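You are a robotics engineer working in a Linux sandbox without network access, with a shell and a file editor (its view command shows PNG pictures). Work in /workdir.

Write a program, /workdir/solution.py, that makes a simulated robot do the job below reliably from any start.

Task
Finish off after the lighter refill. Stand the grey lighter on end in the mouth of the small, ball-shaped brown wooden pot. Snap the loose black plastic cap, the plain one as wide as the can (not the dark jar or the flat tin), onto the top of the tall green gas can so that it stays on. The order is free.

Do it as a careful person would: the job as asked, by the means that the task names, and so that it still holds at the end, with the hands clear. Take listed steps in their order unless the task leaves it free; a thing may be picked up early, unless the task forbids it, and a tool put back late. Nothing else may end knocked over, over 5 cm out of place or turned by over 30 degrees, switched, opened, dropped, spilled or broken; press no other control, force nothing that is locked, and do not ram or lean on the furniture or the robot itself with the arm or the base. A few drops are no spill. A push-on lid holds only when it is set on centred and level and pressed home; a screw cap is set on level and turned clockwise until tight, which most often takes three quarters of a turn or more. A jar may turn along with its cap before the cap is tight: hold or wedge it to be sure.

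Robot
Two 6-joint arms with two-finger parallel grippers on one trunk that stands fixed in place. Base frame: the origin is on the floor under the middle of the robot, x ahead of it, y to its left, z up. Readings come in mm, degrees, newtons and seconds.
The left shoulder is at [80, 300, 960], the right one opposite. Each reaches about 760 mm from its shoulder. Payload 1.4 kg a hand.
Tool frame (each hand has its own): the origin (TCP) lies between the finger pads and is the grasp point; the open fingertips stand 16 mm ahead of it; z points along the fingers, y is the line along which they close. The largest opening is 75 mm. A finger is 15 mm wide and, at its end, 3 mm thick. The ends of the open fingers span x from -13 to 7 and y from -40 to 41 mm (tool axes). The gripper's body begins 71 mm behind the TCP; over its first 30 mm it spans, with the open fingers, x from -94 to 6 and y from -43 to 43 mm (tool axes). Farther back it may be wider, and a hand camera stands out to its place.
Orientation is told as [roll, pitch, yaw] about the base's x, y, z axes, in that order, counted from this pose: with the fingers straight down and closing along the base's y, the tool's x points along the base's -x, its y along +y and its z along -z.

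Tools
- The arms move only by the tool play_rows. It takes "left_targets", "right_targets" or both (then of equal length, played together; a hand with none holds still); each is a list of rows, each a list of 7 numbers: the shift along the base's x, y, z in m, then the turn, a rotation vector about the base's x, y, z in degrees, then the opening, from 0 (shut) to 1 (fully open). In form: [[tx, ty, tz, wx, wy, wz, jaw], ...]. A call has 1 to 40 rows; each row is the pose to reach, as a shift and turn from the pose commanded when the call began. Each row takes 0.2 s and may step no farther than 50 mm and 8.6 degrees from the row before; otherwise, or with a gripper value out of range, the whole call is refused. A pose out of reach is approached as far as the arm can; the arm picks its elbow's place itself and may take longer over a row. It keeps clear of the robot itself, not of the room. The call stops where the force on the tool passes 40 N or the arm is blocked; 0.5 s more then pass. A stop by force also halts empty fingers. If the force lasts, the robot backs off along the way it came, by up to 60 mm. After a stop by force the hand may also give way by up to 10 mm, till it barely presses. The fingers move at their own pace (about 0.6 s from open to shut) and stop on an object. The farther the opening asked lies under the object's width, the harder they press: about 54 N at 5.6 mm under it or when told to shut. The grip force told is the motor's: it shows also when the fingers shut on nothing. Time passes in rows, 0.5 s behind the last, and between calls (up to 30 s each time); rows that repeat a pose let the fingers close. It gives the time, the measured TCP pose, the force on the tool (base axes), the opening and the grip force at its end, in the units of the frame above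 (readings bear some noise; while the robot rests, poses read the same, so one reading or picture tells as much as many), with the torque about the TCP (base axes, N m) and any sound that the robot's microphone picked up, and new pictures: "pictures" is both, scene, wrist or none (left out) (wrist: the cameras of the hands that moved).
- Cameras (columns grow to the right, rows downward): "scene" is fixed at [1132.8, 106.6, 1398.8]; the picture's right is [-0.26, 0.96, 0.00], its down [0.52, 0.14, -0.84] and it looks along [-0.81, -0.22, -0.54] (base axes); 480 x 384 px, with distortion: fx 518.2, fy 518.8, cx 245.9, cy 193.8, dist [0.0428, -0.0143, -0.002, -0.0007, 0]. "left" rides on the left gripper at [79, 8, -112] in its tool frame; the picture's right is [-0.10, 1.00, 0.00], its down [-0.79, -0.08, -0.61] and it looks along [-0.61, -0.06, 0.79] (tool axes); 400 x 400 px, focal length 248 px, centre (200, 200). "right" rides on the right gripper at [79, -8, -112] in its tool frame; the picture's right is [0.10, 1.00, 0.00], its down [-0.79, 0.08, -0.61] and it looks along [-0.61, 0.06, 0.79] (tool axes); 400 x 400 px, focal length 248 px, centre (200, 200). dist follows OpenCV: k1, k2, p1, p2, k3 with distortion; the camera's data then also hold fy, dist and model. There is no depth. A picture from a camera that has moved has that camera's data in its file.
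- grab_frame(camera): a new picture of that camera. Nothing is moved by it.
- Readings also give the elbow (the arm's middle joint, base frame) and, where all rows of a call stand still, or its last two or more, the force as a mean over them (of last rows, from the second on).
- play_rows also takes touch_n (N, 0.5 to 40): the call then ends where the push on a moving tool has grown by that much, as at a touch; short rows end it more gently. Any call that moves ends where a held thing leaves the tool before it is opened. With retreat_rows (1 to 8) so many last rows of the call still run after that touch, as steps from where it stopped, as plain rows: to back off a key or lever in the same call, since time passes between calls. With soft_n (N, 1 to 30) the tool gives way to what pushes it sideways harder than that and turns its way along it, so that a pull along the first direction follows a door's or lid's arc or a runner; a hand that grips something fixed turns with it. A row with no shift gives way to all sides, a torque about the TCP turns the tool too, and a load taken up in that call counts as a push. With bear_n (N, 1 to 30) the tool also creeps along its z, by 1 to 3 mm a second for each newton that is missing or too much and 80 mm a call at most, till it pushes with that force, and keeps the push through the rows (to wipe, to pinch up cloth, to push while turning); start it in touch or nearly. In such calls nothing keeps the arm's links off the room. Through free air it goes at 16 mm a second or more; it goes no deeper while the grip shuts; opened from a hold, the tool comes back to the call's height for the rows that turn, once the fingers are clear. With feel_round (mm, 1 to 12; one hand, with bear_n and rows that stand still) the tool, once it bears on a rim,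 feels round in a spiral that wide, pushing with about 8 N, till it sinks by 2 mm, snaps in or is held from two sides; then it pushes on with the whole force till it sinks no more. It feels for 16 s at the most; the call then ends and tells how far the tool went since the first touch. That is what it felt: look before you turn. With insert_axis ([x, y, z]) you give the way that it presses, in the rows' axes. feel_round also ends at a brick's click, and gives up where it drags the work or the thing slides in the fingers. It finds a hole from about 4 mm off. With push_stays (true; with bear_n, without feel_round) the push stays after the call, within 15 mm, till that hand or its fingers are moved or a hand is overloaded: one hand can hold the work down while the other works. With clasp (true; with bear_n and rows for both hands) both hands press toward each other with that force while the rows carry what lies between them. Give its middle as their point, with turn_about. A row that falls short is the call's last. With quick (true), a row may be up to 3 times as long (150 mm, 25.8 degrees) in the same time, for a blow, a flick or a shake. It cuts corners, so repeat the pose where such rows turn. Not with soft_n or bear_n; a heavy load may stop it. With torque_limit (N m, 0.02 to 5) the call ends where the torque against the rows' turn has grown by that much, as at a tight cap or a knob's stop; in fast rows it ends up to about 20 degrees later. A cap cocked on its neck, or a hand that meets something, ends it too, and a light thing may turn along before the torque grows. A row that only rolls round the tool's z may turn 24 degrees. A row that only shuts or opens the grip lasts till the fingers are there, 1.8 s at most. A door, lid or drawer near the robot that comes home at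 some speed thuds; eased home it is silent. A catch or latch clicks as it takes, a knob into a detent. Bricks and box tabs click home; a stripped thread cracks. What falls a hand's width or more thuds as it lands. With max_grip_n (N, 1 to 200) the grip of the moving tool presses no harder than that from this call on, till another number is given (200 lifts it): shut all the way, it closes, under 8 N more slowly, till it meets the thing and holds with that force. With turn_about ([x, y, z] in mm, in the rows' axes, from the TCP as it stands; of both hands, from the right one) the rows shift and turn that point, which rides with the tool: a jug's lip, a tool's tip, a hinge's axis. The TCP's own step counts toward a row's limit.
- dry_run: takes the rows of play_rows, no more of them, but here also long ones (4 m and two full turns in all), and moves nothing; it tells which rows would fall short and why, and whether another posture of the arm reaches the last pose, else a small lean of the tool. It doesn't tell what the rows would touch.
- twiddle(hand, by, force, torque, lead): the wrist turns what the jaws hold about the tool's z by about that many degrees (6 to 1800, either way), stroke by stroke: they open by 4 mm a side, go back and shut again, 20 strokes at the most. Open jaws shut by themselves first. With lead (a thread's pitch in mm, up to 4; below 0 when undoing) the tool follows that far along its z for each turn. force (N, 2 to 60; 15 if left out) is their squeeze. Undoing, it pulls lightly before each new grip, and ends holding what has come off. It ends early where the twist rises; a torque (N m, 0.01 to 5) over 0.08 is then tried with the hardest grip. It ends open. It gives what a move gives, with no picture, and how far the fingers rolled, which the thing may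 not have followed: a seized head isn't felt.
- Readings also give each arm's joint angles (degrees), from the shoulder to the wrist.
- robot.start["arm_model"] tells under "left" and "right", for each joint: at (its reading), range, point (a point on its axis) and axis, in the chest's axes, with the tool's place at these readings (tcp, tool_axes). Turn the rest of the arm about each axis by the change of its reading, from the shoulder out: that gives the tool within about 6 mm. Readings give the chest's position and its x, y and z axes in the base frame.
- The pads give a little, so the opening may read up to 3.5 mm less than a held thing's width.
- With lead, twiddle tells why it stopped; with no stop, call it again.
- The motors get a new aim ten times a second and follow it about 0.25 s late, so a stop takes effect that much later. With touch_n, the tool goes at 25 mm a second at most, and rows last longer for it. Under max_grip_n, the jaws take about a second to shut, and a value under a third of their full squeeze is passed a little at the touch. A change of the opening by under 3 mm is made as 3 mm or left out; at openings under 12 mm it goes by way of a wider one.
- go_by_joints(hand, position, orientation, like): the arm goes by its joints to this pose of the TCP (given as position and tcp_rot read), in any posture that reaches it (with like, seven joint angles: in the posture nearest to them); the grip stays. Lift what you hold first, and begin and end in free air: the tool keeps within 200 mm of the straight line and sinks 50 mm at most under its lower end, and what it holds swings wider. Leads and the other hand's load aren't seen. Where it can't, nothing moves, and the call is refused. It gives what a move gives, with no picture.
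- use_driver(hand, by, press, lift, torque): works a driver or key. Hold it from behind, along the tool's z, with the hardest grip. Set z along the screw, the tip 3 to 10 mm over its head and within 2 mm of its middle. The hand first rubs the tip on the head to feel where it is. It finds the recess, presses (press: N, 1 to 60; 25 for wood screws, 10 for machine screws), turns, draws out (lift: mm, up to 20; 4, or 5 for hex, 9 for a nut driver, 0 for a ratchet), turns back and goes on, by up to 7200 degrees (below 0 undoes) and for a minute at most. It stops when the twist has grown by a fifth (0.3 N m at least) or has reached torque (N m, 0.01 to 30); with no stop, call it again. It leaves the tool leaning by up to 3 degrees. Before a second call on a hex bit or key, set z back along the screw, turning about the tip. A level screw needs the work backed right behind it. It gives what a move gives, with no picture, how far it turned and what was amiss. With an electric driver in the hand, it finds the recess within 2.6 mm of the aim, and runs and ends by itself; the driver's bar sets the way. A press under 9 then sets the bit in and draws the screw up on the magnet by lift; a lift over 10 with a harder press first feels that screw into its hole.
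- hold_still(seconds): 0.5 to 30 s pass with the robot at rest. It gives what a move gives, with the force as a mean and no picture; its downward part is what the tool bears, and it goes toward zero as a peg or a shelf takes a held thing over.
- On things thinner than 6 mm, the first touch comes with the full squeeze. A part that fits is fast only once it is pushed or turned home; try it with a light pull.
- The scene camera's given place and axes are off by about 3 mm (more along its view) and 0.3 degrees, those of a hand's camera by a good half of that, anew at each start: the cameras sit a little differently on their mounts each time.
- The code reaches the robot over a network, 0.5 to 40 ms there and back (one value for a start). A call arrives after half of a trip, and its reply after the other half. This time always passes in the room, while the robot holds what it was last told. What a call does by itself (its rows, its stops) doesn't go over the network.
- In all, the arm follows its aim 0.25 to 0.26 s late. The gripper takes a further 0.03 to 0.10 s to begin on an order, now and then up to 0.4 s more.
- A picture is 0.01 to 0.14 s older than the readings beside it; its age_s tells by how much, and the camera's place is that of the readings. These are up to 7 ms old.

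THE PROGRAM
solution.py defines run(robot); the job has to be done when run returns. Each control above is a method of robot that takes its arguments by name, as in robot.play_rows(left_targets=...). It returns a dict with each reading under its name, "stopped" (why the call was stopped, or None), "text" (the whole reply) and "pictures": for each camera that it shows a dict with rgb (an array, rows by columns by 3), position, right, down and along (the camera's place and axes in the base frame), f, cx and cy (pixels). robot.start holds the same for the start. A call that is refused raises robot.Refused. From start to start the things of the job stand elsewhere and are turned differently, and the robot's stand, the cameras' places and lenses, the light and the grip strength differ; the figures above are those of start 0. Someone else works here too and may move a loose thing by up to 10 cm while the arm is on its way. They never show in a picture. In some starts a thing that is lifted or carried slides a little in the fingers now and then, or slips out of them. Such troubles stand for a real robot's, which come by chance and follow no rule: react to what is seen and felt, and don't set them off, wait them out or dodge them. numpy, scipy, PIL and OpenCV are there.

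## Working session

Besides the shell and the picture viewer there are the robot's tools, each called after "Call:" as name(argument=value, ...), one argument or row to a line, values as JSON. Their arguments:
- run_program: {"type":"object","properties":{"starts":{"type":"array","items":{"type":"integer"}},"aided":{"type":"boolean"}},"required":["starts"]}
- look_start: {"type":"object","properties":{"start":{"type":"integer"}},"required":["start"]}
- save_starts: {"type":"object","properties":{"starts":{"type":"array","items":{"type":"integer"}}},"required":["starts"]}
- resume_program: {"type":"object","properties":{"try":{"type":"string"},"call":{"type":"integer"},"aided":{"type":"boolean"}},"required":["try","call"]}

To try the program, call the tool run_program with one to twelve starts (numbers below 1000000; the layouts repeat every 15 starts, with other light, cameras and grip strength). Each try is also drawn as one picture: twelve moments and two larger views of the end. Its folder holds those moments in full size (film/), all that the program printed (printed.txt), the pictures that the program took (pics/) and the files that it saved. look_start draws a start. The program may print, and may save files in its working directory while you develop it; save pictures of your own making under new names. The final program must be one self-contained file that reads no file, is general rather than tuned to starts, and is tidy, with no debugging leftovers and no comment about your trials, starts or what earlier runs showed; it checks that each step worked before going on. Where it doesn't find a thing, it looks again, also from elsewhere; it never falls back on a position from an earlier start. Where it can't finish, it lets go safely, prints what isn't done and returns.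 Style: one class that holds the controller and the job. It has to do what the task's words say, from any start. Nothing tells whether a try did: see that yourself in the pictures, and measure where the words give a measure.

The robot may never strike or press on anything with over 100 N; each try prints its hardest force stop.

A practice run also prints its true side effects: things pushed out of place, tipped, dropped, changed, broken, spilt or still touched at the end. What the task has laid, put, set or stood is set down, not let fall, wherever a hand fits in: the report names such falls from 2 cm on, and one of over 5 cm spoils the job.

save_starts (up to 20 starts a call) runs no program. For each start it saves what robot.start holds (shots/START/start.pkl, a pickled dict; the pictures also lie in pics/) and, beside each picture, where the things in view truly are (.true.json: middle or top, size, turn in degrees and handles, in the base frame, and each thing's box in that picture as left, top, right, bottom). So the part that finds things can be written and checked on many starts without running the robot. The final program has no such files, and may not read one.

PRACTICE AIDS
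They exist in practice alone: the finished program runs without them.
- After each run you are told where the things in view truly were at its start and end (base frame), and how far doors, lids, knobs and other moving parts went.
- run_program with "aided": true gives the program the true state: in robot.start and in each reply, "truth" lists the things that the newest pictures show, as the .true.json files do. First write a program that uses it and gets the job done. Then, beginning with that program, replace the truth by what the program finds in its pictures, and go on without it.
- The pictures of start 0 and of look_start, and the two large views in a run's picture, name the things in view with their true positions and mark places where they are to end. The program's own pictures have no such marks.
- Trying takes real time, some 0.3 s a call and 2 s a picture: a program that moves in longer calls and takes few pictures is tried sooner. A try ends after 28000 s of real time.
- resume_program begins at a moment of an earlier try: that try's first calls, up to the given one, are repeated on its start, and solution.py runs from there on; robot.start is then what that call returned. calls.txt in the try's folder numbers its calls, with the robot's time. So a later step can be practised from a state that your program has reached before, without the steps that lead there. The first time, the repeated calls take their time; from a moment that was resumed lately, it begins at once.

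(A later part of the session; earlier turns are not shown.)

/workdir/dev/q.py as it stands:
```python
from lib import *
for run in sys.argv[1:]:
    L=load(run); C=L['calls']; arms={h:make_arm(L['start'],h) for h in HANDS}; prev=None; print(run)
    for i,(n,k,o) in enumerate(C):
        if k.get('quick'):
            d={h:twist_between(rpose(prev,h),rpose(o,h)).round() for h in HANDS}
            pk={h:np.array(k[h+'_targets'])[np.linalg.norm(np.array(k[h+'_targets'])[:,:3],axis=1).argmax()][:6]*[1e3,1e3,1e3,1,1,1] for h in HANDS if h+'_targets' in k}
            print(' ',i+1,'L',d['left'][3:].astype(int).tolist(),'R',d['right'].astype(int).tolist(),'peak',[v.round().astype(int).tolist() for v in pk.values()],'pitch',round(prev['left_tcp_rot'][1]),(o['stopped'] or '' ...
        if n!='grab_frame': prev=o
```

Call:
run_program(
  starts=[805107,770795,979214,909872,982438,862920,755590,783469],
)

```text
start 805107: the program ran to its end; ended at 189 s after 107 calls; force stops 0; side effects: none; picture: runs/059_start805107/film.png
truly, at the start (base frame, mm): pocket lighter middle [478.0, 45.0, 768.0], turned -85.0 degrees; small wooden pot middle [710.0, -154.0, 784.0], turned 13.0 degrees; butane can middle [499.0, 113.0, 857.0], turned -75.0 degrees; square file middle [433.0, 267.0, 763.0], turned -65.0 degrees; mechanical pencil middle [499.0, 219.0, 764.0], turned -48.0 degrees; steel micro spatula middle [465.0, 155.0, 762.0], turned 6.0 degrees; stubby screwdriver middle [562.0, 221.0, 770.0], turned 14.0 degrees; ballpoint pen middle [566.0, 215.0, 765.0], turned -94.0 degrees; clipper lever middle [604.0, 291.0, 767.0], turned to -0.0 degrees (shut 0.0, open 360.0); nail clipper middle [605.0, 293.0, 765.0], turned -109.0 degrees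; brass spacer middle [618.0, 331.0, 764.0], turned 16.0 degrees; chewing gum pack middle [617.0, 234.0, 764.0], turned -39.0 degrees; thick filling nozzle middle [450.0, 78.0, 767.0], turned 0.0 degrees; splitter lead middle [580.0, 142.0, 764.0]; splitter lead middle [588.0, 138.0, 764.0]; smoked box lid middle [682.0, 311.0, 863.0], turned to -0.0 degrees (shut 0.0, open 110.0)
truly, at the end (base frame, mm): pocket lighter middle [710.0, -155.0, 804.0], turned -74.0 degrees; small wooden pot middle [710.0, -154.0, 784.0], turned 13.0 degrees; butane can middle [498.0, 113.0, 857.0], turned -75.0 degrees; can cap middle [498.0, 113.0, 959.0], turned 10.0 degrees; square file middle [433.0, 267.0, 763.0], turned -65.0 degrees; steel micro spatula middle [465.0, 155.0, 762.0], turned 6.0 degrees; mechanical pencil middle [499.0, 219.0, 764.0], turned -48.0 degrees; stubby screwdriver middle [562.0, 221.0, 770.0], turned 14.0 degrees; ballpoint pen middle [566.0, 215.0, 765.0], turned -94.0 degrees; clipper lever middle [604.0, 291.0, 767.0], turned to -0.0 degrees (shut 0.0, open 360.0); splitter lead middle [580.0, 142.0, 764.0]; splitter socket middle [552.0, 97.0, 765.0], turned 82.0 degrees; paper tissue strip middle [480.0, 26.0, 761.0], its own corners [[428.0, -143.0, 760.0], [523.0, -143.0, 760.0], [545.0, 195.0, 771.0], [441.0, 179.0, 763.0]], 100% lying open; nail clipper middle [605.0, 293.0, 765.0], turned -109.0 degrees; splitter lead middle [588.0, 138.0, 764.0]; chewing gum pack middle [617.0, 234.0, 764.0], turned -39.0 degrees
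truly, parts that move: clipper lever turns from 0 (shut) to 360 (open) degrees: -0 at the start, -0 to -0 on the way, -0 at the end; smoked box lid turns from 0 (shut) to 110 (open) degrees: -0 at the start, -0 to -0 on the way, -0 at the end; valve stem slides from 0 (shut) to 2 (open) mm: -0 at the start, -0 to -0 on the way, -0 at the end; gas lever slides from 0 (shut) to 3 (open) mm: -0 at the start, -0 to -0 on the way, -0 at the end; torch button slides from 0 (shut) to 2 (open) mm: -0 at the start, -0 to -0 on the way, -0 at the end
t 188.7 calls 107 pics 43 cpu 23

start 770795: the program ran to its end; ended at 184 s after 103 calls; force stops 0; side effects: none; picture: runs/059_start770795/film.png
truly, at the start (base frame, mm): pocket lighter middle [478.0, 45.0, 768.0], turned -85.0 degrees; small wooden pot middle [723.0, -156.0, 784.0], turned -59.0 degrees; butane can middle [499.0, 113.0, 857.0], turned -75.0 degrees; square file middle [433.0, 267.0, 763.0], turned -65.0 degrees; mechanical pencil middle [499.0, 219.0, 764.0], turned -48.0 degrees; steel micro spatula middle [465.0, 155.0, 762.0], turned 6.0 degrees; stubby screwdriver middle [562.0, 221.0, 770.0], turned 14.0 degrees; ballpoint pen middle [566.0, 215.0, 765.0], turned -94.0 degrees; clipper lever middle [604.0, 291.0, 767.0], turned to -0.0 degrees (shut 0.0, open 360.0); nail clipper middle [605.0, 293.0, 765.0], turned -109.0 degrees; brass spacer middle [618.0, 331.0, 764.0], turned 16.0 degrees; chewing gum pack middle [617.0, 234.0, 764.0], turned -39.0 degrees; thick filling nozzle middle [450.0, 78.0, 767.0], turned 0.0 degrees; splitter lead middle [580.0, 142.0, 764.0]; splitter lead middle [588.0, 138.0, 764.0]; smoked box lid middle [682.0, 311.0, 863.0], turned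 to -0.0 degrees (shut 0.0, open 110.0)
truly, at the end (base frame, mm): pocket lighter middle [723.0, -156.0, 805.0], turned -74.0 degrees; small wooden pot middle [723.0, -156.0, 784.0], turned -59.0 degrees; butane can middle [499.0, 113.0, 857.0], turned -75.0 degrees; can cap middle [499.0, 113.0, 960.0], turned 21.0 degrees; square file middle [433.0, 267.0, 763.0], turned -65.0 degrees; mechanical pencil middle [499.0, 219.0, 764.0], turned -48.0 degrees; stubby screwdriver middle [562.0, 221.0, 770.0], turned 14.0 degrees; ballpoint pen middle [566.0, 215.0, 765.0], turned -94.0 degrees; clipper lever middle [604.0, 291.0, 767.0], turned to -0.0 degrees (shut 0.0, open 360.0); nail clipper middle [605.0, 293.0, 765.0], turned -109.0 degrees; splitter lead middle [580.0, 142.0, 764.0]; splitter socket middle [552.0, 97.0, 765.0], turned 82.0 degrees; paper tissue strip middle [480.0, 26.0, 761.0], its own corners [[427.0, -143.0, 760.0], [523.0, -143.0, 760.0], [545.0, 195.0, 772.0], [441.0, 179.0, 763.0]], 100% lying open; splitter lead middle [588.0, 138.0, 764.0]; chewing gum pack middle [617.0, 234.0, 764.0], turned -39.0 degrees; splitter socket middle [565.0, 95.0, 765.0], turned 88.0 degrees
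truly, parts that move: clipper lever turns from 0 (shut) to 360 (open) degrees: -0 at the start, -0 to -0 on the way, -0 at the end; smoked box lid turns from 0 (shut) to 110 (open) degrees: -0 at the start, -0 to -0 on the way, -0 at the end; gas lever slides from 0 (shut) to 3 (open) mm: -0 at the start, -0 to -0 on the way, -0 at the end; valve stem slides from 0 (shut) to 2 (open) mm: -0 at the start, -0 to -0 on the way, -0 at the end; torch button slides from 0 (shut) to 2 (open) mm: -0 at the start, -0 to -0 on the way, -0 at the end; upper ear cup turns from 0 (shut) to 60 (open) degrees: -0 at the start, -0 to -0 on the way, -0 at the end
t 184.3 calls 103 pics 41 cpu 23

start 979214: the program ran to its end; ended at 202 s after 113 calls; force stops 0; side effects: none; picture: runs/059_start979214/film.png
truly, at the start (base frame, mm): pocket lighter middle [478.0, -5.0, 768.0], turned -85.0 degrees; small wooden pot middle [590.0, -236.0, 784.0], turned -103.0 degrees; butane can middle [499.0, 63.0, 857.0], turned -75.0 degrees; square file middle [433.0, 217.0, 763.0], turned -65.0 degrees; mechanical pencil middle [499.0, 169.0, 764.0], turned -48.0 degrees; steel micro spatula middle [465.0, 105.0, 762.0], turned 6.0 degrees; push pin middle [488.0, -47.0, 765.0], turned 76.0 degrees; stubby screwdriver middle [562.0, 171.0, 770.0], turned 14.0 degrees; can cap middle [600.0, -100.0, 778.0], turned 0.0 degrees; ballpoint pen middle [566.0, 165.0, 765.0], turned -94.0 degrees; paper tissue strip middle [480.0, -24.0, 761.0], its own corners [[427.0, -193.0, 760.0], [523.0, -193.0, 760.0], [545.0, 145.0, 771.0], [441.0, 129.0, 763.0]], 100% lying open; clipper lever middle [604.0, 241.0, 767.0], turned to -0.0 degrees (shut 0.0, open 360.0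); nail clipper middle [605.0, 243.0, 765.0], turned -109.0 degrees; thick filling nozzle middle [450.0, 28.0, 767.0], turned 0.0 degrees; brass spacer middle [618.0, 281.0, 764.0], turned 16.0 degrees; chewing gum pack middle [617.0, 184.0, 764.0], turned -39.0 degrees
truly, at the end (base frame, mm): pocket lighter middle [590.0, -237.0, 804.0], turned -79.0 degrees; small wooden pot middle [590.0, -236.0, 784.0], turned -103.0 degrees; butane can middle [499.0, 63.0, 857.0], turned -75.0 degrees; square file middle [433.0, 217.0, 763.0], turned -65.0 degrees; can cap middle [499.0, 63.0, 960.0], turned -8.0 degrees; mechanical pencil middle [499.0, 169.0, 764.0], turned -48.0 degrees; spark wheel middle [591.0, -240.0, 843.0], turned to 0.0 degrees (shut 0.0, open 360.0); stubby screwdriver middle [562.0, 171.0, 770.0], turned 14.0 degrees; ballpoint pen middle [566.0, 165.0, 765.0], turned -94.0 degrees; thick filling nozzle middle [450.0, 28.0, 767.0], turned 0.0 degrees; clipper lever middle [604.0, 241.0, 767.0], turned to -0.0 degrees (shut 0.0, open 360.0); nail clipper middle [605.0, 243.0, 765.0], turned -109.0 degrees; push pin middle [488.0, -47.0, 765.0], turned 76.0 degrees; brass spacer middle [618.0, 281.0, 764.0], turned 16.0 degrees; chewing gum pack middle [617.0, 184.0, 764.0], turned -39.0 degrees; paper tissue strip middle [480.0, -24.0, 761.0], its own corners [[427.0, -193.0, 760.0], [523.0, -193.0, 760.0], [545.0, 145.0, 771.0], [441.0, 129.0, 763.0]], 100% lying open
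truly, parts that move: clipper lever turns from 0 (shut) to 360 (open) degrees: -0 at the start, -0 to -0 on the way, -0 at the end; torch button slides from 0 (shut) to 2 (open) mm: -0 at the start, -0 to -0 on the way, -0 at the end; valve stem slides from 0 (shut) to 2 (open) mm: -0 at the start, -0 to -0 on the way, -0 at the end; gas lever slides from 0 (shut) to 3 (open) mm: -0 at the start, -0 to -0 on the way, -0 at the end; spark wheel turns from 0 (shut) to 360 (open) degrees: 0 at the start, 0 to 0 on the way, 0 at the end; smoked box lid turns from 0 (shut) to 110 (open) degrees: -0 at the start, -0 to -0 on the way, -0 at the end
t 201.6 calls 113 pics 45 cpu 26

start 909872: the program ran to its end; ended at 256 s after 141 calls; force stops 0; side effects: none; picture: runs/059_start909872/film.png
truly, at the start (base frame, mm): pocket lighter middle [478.0, -5.0, 768.0], turned -85.0 degrees; small wooden pot middle [581.0, -265.0, 784.0], turned 71.0 degrees; butane can middle [499.0, 63.0, 857.0], turned -75.0 degrees; square file middle [433.0, 217.0, 763.0], turned -65.0 degrees; mechanical pencil middle [499.0, 169.0, 764.0], turned -48.0 degrees; steel micro spatula middle [465.0, 105.0, 762.0], turned 6.0 degrees; push pin middle [488.0, -47.0, 765.0], turned 76.0 degrees; stubby screwdriver middle [562.0, 171.0, 770.0], turned 14.0 degrees; can cap middle [600.0, -100.0, 778.0], turned 0.0 degrees; paper tissue strip middle [480.0, -24.0, 761.0], its own corners [[427.0, -193.0, 760.0], [523.0, -193.0, 760.0], [545.0, 145.0, 771.0], [441.0, 129.0, 763.0]], 100% lying open; ballpoint pen middle [566.0, 165.0, 765.0], turned -94.0 degrees; clipper lever middle [604.0, 241.0, 767.0], turned to -0.0 degrees (shut 0.0, open 360.0); thick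 filling nozzle middle [450.0, 28.0, 767.0], turned 0.0 degrees; nail clipper middle [605.0, 243.0, 765.0], turned -109.0 degrees; brass spacer middle [618.0, 281.0, 764.0], turned 16.0 degrees; chewing gum pack middle [617.0, 184.0, 764.0], turned -39.0 degrees
truly, at the end (base frame, mm): pocket lighter middle [582.0, -265.0, 804.0], turned -81.0 degrees; small wooden pot middle [581.0, -265.0, 784.0], turned 71.0 degrees; butane can middle [497.0, 63.0, 857.0], turned -74.0 degrees; square file middle [433.0, 217.0, 763.0], turned -65.0 degrees; can cap middle [497.0, 63.0, 959.0], turned -7.0 degrees; spark wheel middle [582.0, -267.0, 843.0], turned to 0.0 degrees (shut 0.0, open 360.0); mechanical pencil middle [499.0, 169.0, 764.0], turned -48.0 degrees; stubby screwdriver middle [562.0, 171.0, 770.0], turned 14.0 degrees; ballpoint pen middle [566.0, 165.0, 765.0], turned -94.0 degrees; thick filling nozzle middle [451.0, 28.0, 767.0], turned -5.0 degrees; push pin middle [489.0, -46.0, 765.0], turned 75.0 degrees; clipper lever middle [604.0, 241.0, 767.0], turned to -0.0 degrees (shut 0.0, open 360.0); nail clipper middle [605.0, 243.0, 765.0], turned -109.0 degrees; paper tissue strip middle [481.0, -25.0, 762.0], its own corners [[427.0, -194.0, 760.0], [523.0, -194.0, 760.0], [548.0, 143.0, 771.0], [444.0, 128.0, 767.0]], 100% lying open; brass spacer middle [618.0, 281.0, 764.0], turned 16.0 degrees; chewing gum pack middle [617.0, 184.0, 764.0], turned -39.0 degrees
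truly, parts that move: clipper lever turns from 0 (shut) to 360 (open) degrees: -0 at the start, -0 to -0 on the way, -0 at the end; gas lever slides from 0 (shut) to 3 (open) mm: -0 at the start, -0 to -0 on the way, -0 at the end; torch button slides from 0 (shut) to 2 (open) mm: -0 at the start, -0 to -0 on the way, -0 at the end; spark wheel turns from 0 (shut) to 360 (open) degrees: 0 at the start, 0 to 0 on the way, 0 at the end; valve stem slides from 0 (shut) to 2 (open) mm: -0 at the start, -0 to -0 on the way, -0 at the end; smoked box lid turns from 0 (shut) to 110 (open) degrees: -0 at the start, -0 to -0 on the way, -0 at the end
Setback: the way to the cap is blocked.
Setback: the cap does not snap.
t 255.6 calls 141 pics 54 cpu 30

start 982438: the program ran to its end; ended at 165 s after 95 calls; force stops 0; side effects: none; picture: runs/059_start982438/film.png
truly, at the start (base frame, mm): pocket lighter middle [528.0, 95.0, 768.0], turned -85.0 degrees; small wooden pot middle [636.0, -224.0, 784.0], turned 173.0 degrees; butane can middle [549.0, 163.0, 857.0], turned -75.0 degrees; square file middle [483.0, 317.0, 763.0], turned -65.0 degrees; steel micro spatula middle [515.0, 205.0, 762.0], turned 6.0 degrees; mechanical pencil middle [549.0, 269.0, 764.0], turned -48.0 degrees; stubby screwdriver middle [612.0, 271.0, 770.0], turned 14.0 degrees; thick filling nozzle middle [500.0, 128.0, 767.0], turned 0.0 degrees; ballpoint pen middle [616.0, 265.0, 765.0], turned -94.0 degrees; splitter lead middle [630.0, 192.0, 764.0]; clipper lever middle [654.0, 341.0, 767.0], turned to -0.0 degrees (shut 0.0, open 360.0); paper tissue strip middle [530.0, 76.0, 761.0], its own corners [[477.0, -93.0, 760.0], [573.0, -93.0, 760.0], [595.0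, 245.0, 771.0], [491.0, 229.0, 763.0]], 100% lying open; splitter socket middle [602.0, 147.0, 765.0], turned 82.0 degrees; nail clipper middle [655.0, 343.0, 765.0], turned -109.0 degrees; splitter lead middle [638.0, 188.0, 764.0]; chewing gum pack middle [667.0, 284.0, 764.0], turned -39.0 degrees
truly, at the end (base frame, mm): pocket lighter middle [638.0, -224.0, 804.0], turned -80.0 degrees; small wooden pot middle [636.0, -224.0, 784.0], turned 173.0 degrees; butane can middle [549.0, 163.0, 857.0], turned -75.0 degrees; can cap middle [549.0, 163.0, 959.0], turned 11.0 degrees; square file middle [483.0, 317.0, 763.0], turned -65.0 degrees; steel micro spatula middle [515.0, 205.0, 762.0], turned 6.0 degrees; mechanical pencil middle [549.0, 269.0, 764.0], turned -48.0 degrees; stubby screwdriver middle [612.0, 271.0, 770.0], turned 14.0 degrees; paper tissue strip middle [530.0, 76.0, 761.0], its own corners [[478.0, -93.0, 760.0], [573.0, -93.0, 760.0], [595.0, 245.0, 771.0], [491.0, 229.0, 763.0]], 100% lying open; ballpoint pen middle [616.0, 265.0, 765.0], turned -94.0 degrees; push pin middle [538.0, 55.0, 765.0], turned 77.0 degrees; splitter socket middle [602.0, 147.0, 765.0], turned 82.0 degrees; splitter lead middle [630.0, 192.0, 764.0]; splitter socket middle [615.0, 145.0, 765.0], turned 88.0 degrees; splitter lead middle [638.0, 188.0, 764.0]; thin gold ring middle [633.0, 168.0, 762.0], turned 19.0 degrees
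truly, parts that move: clipper lever turns from 0 (shut) to 360 (open) degrees: -0 at the start, -0 to -0 on the way, -0 at the end; gas lever slides from 0 (shut) to 3 (open) mm: -0 at the start, -0 to -0 on the way, -0 at the end; spark wheel turns from 0 (shut) to 360 (open) degrees: 0 at the start, 0 to 0 on the way, 0 at the end; torch button slides from 0 (shut) to 2 (open) mm: -0 at the start, -0 to -0 on the way, -0 at the end; valve stem slides from 0 (shut) to 2 (open) mm: -0 at the start, -0 to -0 on the way, -0 at the end
t 165.2 calls 95 pics 40 cpu 24

start 862920: the program ran to its end; ended at 191 s after 104 calls; force stops 0; side effects: none; picture: runs/059_start862920/film.png
truly, at the start (base frame, mm): pocket lighter middle [528.0, 45.0, 768.0], turned -85.0 degrees; small wooden pot middle [569.0, -249.0, 784.0], turned 132.0 degrees; butane can middle [549.0, 113.0, 857.0], turned -75.0 degrees; square file middle [483.0, 267.0, 763.0], turned -65.0 degrees; mechanical pencil middle [549.0, 219.0, 764.0], turned -48.0 degrees; steel micro spatula middle [515.0, 155.0, 762.0], turned 6.0 degrees; stubby screwdriver middle [612.0, 221.0, 770.0], turned 14.0 degrees; ballpoint pen middle [616.0, 215.0, 765.0], turned -94.0 degrees; thick filling nozzle middle [500.0, 78.0, 767.0], turned 0.0 degrees; clipper lever middle [654.0, 291.0, 767.0], turned to -0.0 degrees (shut 0.0, open 360.0); nail clipper middle [655.0, 293.0, 765.0], turned -109.0 degrees; brass spacer middle [668.0, 331.0, 764.0], turned 16.0 degrees; chewing gum pack middle [667.0, 234.0, 764.0], turned -39.0 degrees; splitter lead middle [630.0, 142.0, 764.0]; splitter socket middle [602.0, 97.0, 765.0], turned 82.0 degrees; splitter lead middle [638.0, 138.0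, 764.0]
truly, at the end (base frame, mm): pocket lighter middle [569.0, -249.0, 804.0], turned -78.0 degrees; small wooden pot middle [569.0, -249.0, 784.0], turned 132.0 degrees; butane can middle [545.0, 117.0, 857.0], turned -75.0 degrees; square file middle [483.0, 267.0, 763.0], turned -65.0 degrees; can cap middle [545.0, 117.0, 959.0], turned 9.0 degrees; stubby screwdriver middle [612.0, 221.0, 770.0], turned 14.0 degrees; ballpoint pen middle [616.0, 215.0, 765.0], turned -94.0 degrees; paper tissue strip middle [530.0, 26.0, 761.0], its own corners [[478.0, -143.0, 760.0], [573.0, -143.0, 760.0], [594.0, 195.0, 774.0], [490.0, 179.0, 763.0]], 100% lying open; splitter socket middle [602.0, 97.0, 765.0], turned 82.0 degrees; clipper lever middle [654.0, 291.0, 767.0], turned to -0.0 degrees (shut 0.0, open 360.0); splitter lead middle [630.0, 142.0, 764.0]; nail clipper middle [655.0, 293.0, 765.0], turned -109.0 degrees; push pin middle [538.0, 4.0, 765.0], turned 76.0 degrees; splitter lead middle [638.0, 138.0, 764.0]; splitter socket middle [615.0, 95.0, 765.0], turned 88.0 degrees; chewing gum pack middle [667.0, 234.0, 764.0], turned -39.0 degrees
truly, parts that move: clipper lever turns from 0 (shut) to 360 (open) degrees: -0 at the start, -0 to -0 on the way, -0 at the end; gas lever slides from 0 (shut) to 3 (open) mm: -0 at the start, -0 to -0 on the way, -0 at the end; torch button slides from 0 (shut) to 2 (open) mm: -0 at the start, -0 to -0 on the way, -0 at the end; spark wheel turns from 0 (shut) to 360 (open) degrees: 0 at the start, 0 to 0 on the way, 0 at the end; valve stem slides from 0 (shut) to 2 (open) mm: -0 at the start, -0 to -0 on the way, -0 at the end
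t 190.7 calls 104 pics 41 cpu 25

start 755590: the program ran to its end; ended at 246 s after 136 calls; force stops 0; side effects: none; picture: runs/059_start755590/film.png
truly, at the start (base frame, mm): pocket lighter middle [478.0, 95.0, 768.0], turned -85.0 degrees; small wooden pot middle [570.0, -241.0, 784.0], turned -122.0 degrees; butane can middle [499.0, 163.0, 857.0], turned -75.0 degrees; square file middle [433.0, 317.0, 763.0], turned -65.0 degrees; mechanical pencil middle [499.0, 269.0, 764.0], turned -48.0 degrees; steel micro spatula middle [465.0, 205.0, 762.0], turned 6.0 degrees; stubby screwdriver middle [562.0, 271.0, 770.0], turned 14.0 degrees; ballpoint pen middle [566.0, 265.0, 765.0], turned -94.0 degrees; thick filling nozzle middle [450.0, 128.0, 767.0], turned 0.0 degrees; clipper lever middle [604.0, 341.0, 767.0], turned to -0.0 degrees (shut 0.0, open 360.0); nail clipper middle [605.0, 343.0, 765.0], turned -109.0 degrees; splitter lead middle [580.0, 192.0, 764.0]; splitter socket middle [552.0, 147.0, 765.0], turned 82.0 degrees; chewing gum pack middle [617.0, 284.0, 764.0], turned -39.0 degrees; splitter lead middle [588.0, 188.0, 764.0]; splitter socket middle [565.0, 145.0, 765.0], turned 88.0 degrees
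truly, at the end (base frame, mm): pocket lighter middle [571.0, -241.0, 804.0], turned -78.0 degrees; small wooden pot middle [570.0, -241.0, 784.0], turned -122.0 degrees; butane can middle [498.0, 165.0, 857.0], turned -75.0 degrees; can cap middle [498.0, 165.0, 959.0], turned 12.0 degrees; square file middle [433.0, 317.0, 763.0], turned -65.0 degrees; mechanical pencil middle [499.0, 269.0, 764.0], turned -48.0 degrees; stubby screwdriver middle [562.0, 271.0, 770.0], turned 14.0 degrees; ballpoint pen middle [566.0, 265.0, 765.0], turned -94.0 degrees; paper tissue strip middle [480.0, 76.0, 761.0], its own corners [[428.0, -94.0, 760.0], [523.0, -93.0, 760.0], [544.0, 245.0, 772.0], [440.0, 229.0, 762.0]], 100% lying open; splitter socket middle [552.0, 147.0, 765.0], turned 82.0 degrees; splitter lead middle [580.0, 192.0, 764.0]; splitter socket middle [565.0, 145.0, 765.0], turned 88.0 degrees; push pin middle [488.0, 54.0, 765.0], turned 77.0 degrees; splitter lead middle [588.0, 188.0, 764.0]; clipper lever middle [604.0, 341.0, 767.0], turned to -0.0 degrees (shut 0.0, open 360.0); nail clipper middle [605.0, 343.0, 765.0], turned -109.0 degrees
truly, parts that move: clipper lever turns from 0 (shut) to 360 (open) degrees: -0 at the start, -0 to -0 on the way, -0 at the end; gas lever slides from 0 (shut) to 3 (open) mm: -0 at the start, -0 to -0 on the way, -0 at the end; spark wheel turns from 0 (shut) to 360 (open) degrees: 0 at the start, 0 to 0 on the way, 0 at the end; torch button slides from 0 (shut) to 2 (open) mm: -0 at the start, -0 to -0 on the way, -0 at the end; upper ear cup turns from 0 (shut) to 60 (open) degrees: -0 at the start, -0 to -0 on the way, -0 at the end; valve stem slides from 0 (shut) to 2 (open) mm: -0 at the start, -0 to -0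 on the way, -0 at the end
Setback: the cap does not snap.
t 245.8 calls 136 pics 52 cpu 28

start 783469: the program ran to its end; ended at 204 s after 115 calls; force stops 0; side effects: none; picture: runs/059_start783469/film.png
truly, at the start (base frame, mm): pocket lighter middle [478.0, 45.0, 768.0], turned -85.0 degrees; small wooden pot middle [501.0, -195.0, 784.0], turned -97.0 degrees; butane can middle [499.0, 113.0, 857.0], turned -75.0 degrees; square file middle [433.0, 267.0, 763.0], turned -65.0 degrees; mechanical pencil middle [499.0, 219.0, 764.0], turned -48.0 degrees; steel micro spatula middle [465.0, 155.0, 762.0], turned 6.0 degrees; stubby screwdriver middle [562.0, 221.0, 770.0], turned 14.0 degrees; ballpoint pen middle [566.0, 215.0, 765.0], turned -94.0 degrees; clipper lever middle [604.0, 291.0, 767.0], turned to -0.0 degrees (shut 0.0, open 360.0); nail clipper middle [605.0, 293.0, 765.0], turned -109.0 degrees; brass spacer middle [618.0, 331.0, 764.0], turned 16.0 degrees; thick filling nozzle middle [450.0, 78.0, 767.0], turned 0.0 degrees; chewing gum pack middle [617.0, 234.0, 764.0], turned -39.0 degrees; splitter lead middle [580.0, 142.0, 764.0]; splitter lead middle [588.0, 138.0, 764.0]; splitter socket middle [552.0, 97.0, 765.0], turned 82.0 degrees
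truly, at the end (base frame, mm): pocket lighter middle [504.0, -194.0, 804.0], turned -72.0 degrees; small wooden pot middle [501.0, -195.0, 784.0], turned -97.0 degrees; butane can middle [498.0, 113.0, 857.0], turned -75.0 degrees; spark wheel middle [505.0, -196.0, 843.0], turned to 0.0 degrees (shut 0.0, open 360.0); can cap middle [498.0, 113.0, 960.0], turned 8.0 degrees; square file middle [433.0, 267.0, 763.0], turned -65.0 degrees; stubby screwdriver middle [562.0, 221.0, 770.0], turned 14.0 degrees; ballpoint pen middle [566.0, 215.0, 765.0], turned -94.0 degrees; clipper lever middle [604.0, 291.0, 767.0], turned to -0.0 degrees (shut 0.0, open 360.0); splitter lead middle [580.0, 142.0, 764.0]; paper tissue strip middle [480.0, 26.0, 761.0], its own corners [[426.0, -143.0, 760.0], [522.0, -143.0, 760.0], [545.0, 195.0, 772.0], [441.0, 179.0, 763.0]], 100% lying open; splitter socket middle [552.0, 97.0, 765.0], turned 82.0 degrees; nail clipper middle [605.0, 293.0, 765.0], turned -109.0 degrees; splitter lead middle [588.0, 138.0, 764.0]; chewing gum pack middle [617.0, 234.0, 764.0], turned -39.0 degrees; splitter socket middle [565.0, 95.0, 765.0], turned 88.0 degrees
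truly, parts that move: clipper lever turns from 0 (shut) to 360 (open) degrees: -0 at the start, -0 to -0 on the way, -0 at the end; gas lever slides from 0 (shut) to 3 (open) mm: -0 at the start, -0 to -0 on the way, -0 at the end; spark wheel turns from 0 (shut) to 360 (open) degrees: 0 at the start, 0 to 0 on the way, 0 at the end; valve stem slides from 0 (shut) to 2 (open) mm: -0 at the start, -0 to -0 on the way, -0 at the end; torch button slides from 0 (shut) to 2 (open) mm: -0 at the start, -0 to -0 on the way, -0 at the end
t 204.1 calls 115 pics 46 cpu 26
```

```bash
cd /workdir; n=$(grep -n "blocked" runs/059_start909872/log.txt | head -1 | cut -d: -f1); sed -n "$((n-14)),$((n+8))p" runs/059_start909872/log.txt | cut -c1-170; for d in runs/059_*; do echo $d $(sed -n '/== tap/,/quick/p' $d/log.txt | grep "right\] .* can" | sed 's/.*can \(..\) merit \([0-9.]*\).*tw \(\[[^]]*\]\).*/\1 \2/' | tr '\n' ' ') $(grep -o "w 5[0-9.]* F" $d/log.txt | tail -1) $(grep ONCAN $d/log.txt | awk '{print $4}' | tr '\n' ' '); done; cd dev; python3 q.py 059_start909872 059_start755590 059_start862920 059_start982438
```

```text
== find ['can']
== find ['cap']
#61 t=100.0 play_rows right n=17  [338.7, -269.3, 961.9] [-5.2, -6.6, 3.4] w 74.9 F [2.9, 0.1, 0.9]   | miss [0.4, 0.6, 1.2]
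== overlook ['left']
#62 t=104.4 play_rows left n=19  [403.0, 81.0, 992.9] [0.1, -26.6, -32.5] w 74.9 F [-3.4, 2.1, -1.9]   | miss [-0.7, -1.0, -2.3]
   [63 left] track cap ok merit 0.99 m 0.99 sh 1.00 sur 0.9 tw [-16.1, 2.3, -22.3] at [603.9, -95.2, 778.5]
   [63 left] track can ok merit 0.89 m 0.89 sh 0.85 sur 1.2 tw [-0.5, 1.1, 3.3] at [504.1, 67.4, 869.0]
   [63 left] track pot NO merit 0.24 m 0.46 sh 0.28 sur 0.2 tw [0.0, 0.2, 0.5] at [585.1, -259.4, 785.0]
== take ['left', 'cap']
#64 t=112.5 play_rows left n=31  [559.6, -75.2, 861.0] [1.2, -44.4, -22.9] w 74.9 F [2.7, -2.3, 1.4]   | miss [0.6, 0.2, -0.2]
#65 t=113.4 play_rows left n=2  [561.3, -79.5, 844.8] [1.3, -44.2, -23.1] w 74.9 F [-4.0, 4.1, 0.0]   | miss [-1.3, -1.1, 0.2]
   [66 left] track cap ok merit 0.99 m 0.99 sh 1.00 sur 2.5 tw [7.8, -4.0, 9.8] at [605.9, -97.2, 778.5]
#67 t=116.2 play_rows left n=10  [589.9, -87.6, 819.8] [1.0, -45.0, -22.2] w 74.9 F [-4.8, 4.1, 1.0]   | miss [0.5, -0.6, 0.4]
   [68 left] track cap ok merit 0.99 m 0.99 sh 1.00 sur 2.3 tw [6.4, -1.5, 0.7] at [607.0, -97.5, 778.5]
!! Setback: the way to the cap is blocked.
== fetch_cap []
== find ['can']
== find ['cap']
== take ['left', 'cap']
#69 t=120.6 play_rows left n=15  [569.9, -82.4, 851.8] [1.1, -49.3, -22.1] w 74.9 F [2.0, -0.7, 1.4]   | miss [-0.8, -1.4, -2.5]
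   [70 left] track cap ok merit 0.99 m 0.99 sh 1.00 sur 0.8 tw [-0.5, -1.8, -1.3] at [607.1, -97.3, 778.5]
#71 t=122.7 play_rows left n=7  [586.9, -86.3, 813.1] [1.6, -48.3, -22.6] w 74.9 F [-6.5, 5.0, 1.5]   | miss [-2.8, 2.5, -4.3]
   [72 left] track cap ok merit 0.99 m 0.99 sh 1.00 sur 1.9 tw [4.4, 0.3, 0.7] at [607.6, -97.5, 778.5]
runs/059_start755590 ok 0.74 ok 0.76 ok 0.88 ok 0.83 ok 0.74 ok 0.72 ok 0.80 ok 0.76 w 51.8 F 0.81 0.73 0.74 0.72 0.72
runs/059_start770795 ok 0.75 ok 0.81 ok 0.80 w 52.1 F 0.82 0.73 0.73
runs/059_start783469 ok 0.76 ok 0.78 ok 0.81 w 52.0 F 0.86 0.79 0.75
runs/059_start805107 ok 0.66 ok 0.67 ok 0.65 w 52.1 F 0.89 0.76 0.76
runs/059_start862920 ok 0.77 ok 0.77 ok 0.78 w 52.0 F 0.73 0.77 0.79
runs/059_start909872 ok 0.83 ok 0.76 ok 0.80 ok 0.83 ok 0.69 ok 0.80 w 52.1 F 0.71 0.78 0.77 0.67 0.78
runs/059_start979214 ok 0.78 ok 0.68 ok 0.71 w 51.8 F 0.72 0.85 0.80
runs/059_start982438 w 53.0 F 0.86 0.76 0.69
059_start909872
  108 L [0, 0, 8] R [0, 0, 0, -1, 2, 0] peak [[-21, 12, -54, 5, 10, 0], [26, 20, 132, 14, -17, -1]] pitch -25 
  132 L [-1, -1, -6] R [-1, 0, 0, 1, 0, 1] peak [[-27, 12, -59, 7, 11, -1], [27, 20, 142, 15, -18, -1]] pitch -25 row 4 (right hand):
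059_start755590
  104 L [1, -1, 10] R [0, 0, 0, -2, 0, 0] peak [[-19, 7, -47, 3, 10, 0], [15, 17, 150, 18, -16, 0]] pitch -21 
  128 L [0, -1, 8] R [0, 0, 0, 1, 0, 0] peak [[-21, 8, -52, 4, 11, 0], [15, 17, 163, 19, -17, 0]] pitch -21 
059_start862920
  96 L [-1, 0, 12] R [0, 0, 0, -2, 2, 0] peak [[-29, 13, -64, 5, 13, 0], [14, 12, 148, 16, -17, 0]] pitch -32 
059_start982438
  90 L [0, 0, 13] R [0, 0, 0, 0, 0, 0] peak [[-27, 9, -58, 4, 12, 0]] pitch -28 
```

View /workdir/runs/059_start783469/film.png

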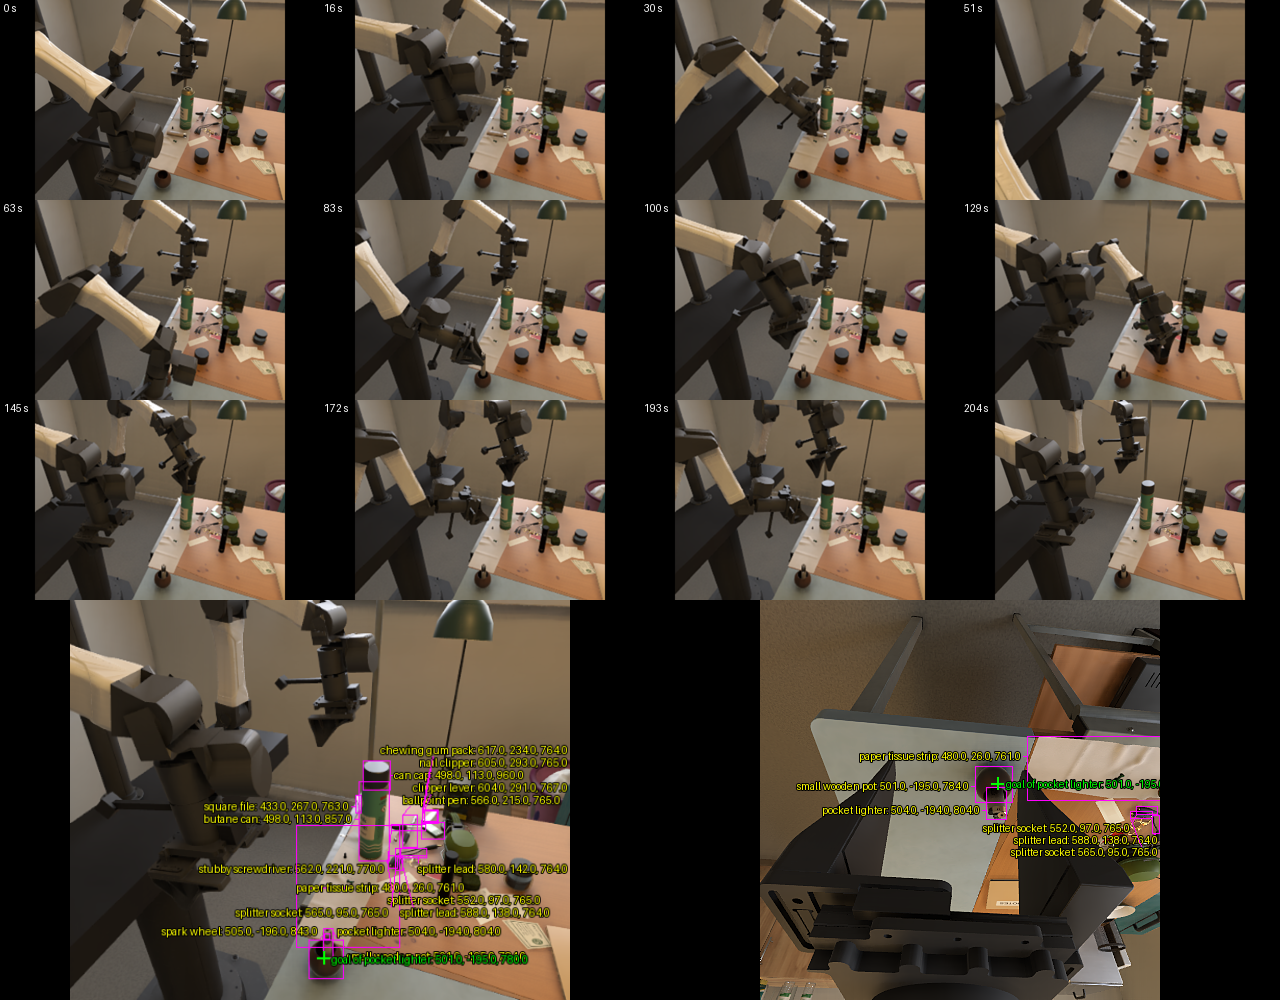

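```bash
cd /workdir; cat mk.sh; wc -l src/*; diff -r src keep/src_059 && echo same; grep -n -i -E "help|tap|snap|feas" runs/059_start982438/log.txt | head -40; cat runs/059_start982438/printed.txt | head -30
```

```text
#!/bin/sh
cd /workdir
if [ "$1" = final ]; then cat src/*.py > solution.py; else cat src/*.py dev/wrap.py > solution.py; fi
python3 -m py_compile solution.py && (python3 -m pyflakes solution.py 2>/dev/null | grep -v redefinition; true)
   22 src/1_head.py
  388 src/2_vision.py
  116 src/3_arm.py
  822 src/4_job.py
 1348 total
same
150:== tap ['left']
151:#90 t=155.4 play_rows left n=11 {'quick': True} [548.1, 160.2, 1013.9] [-1.3, -29.0, -15.2] w 0.0 F [-4.8, 1.5, -2.3]  snap | miss [-0.1, -0.7, 1.0]
t 165.2 calls 95 pics 40 cpu 24
```

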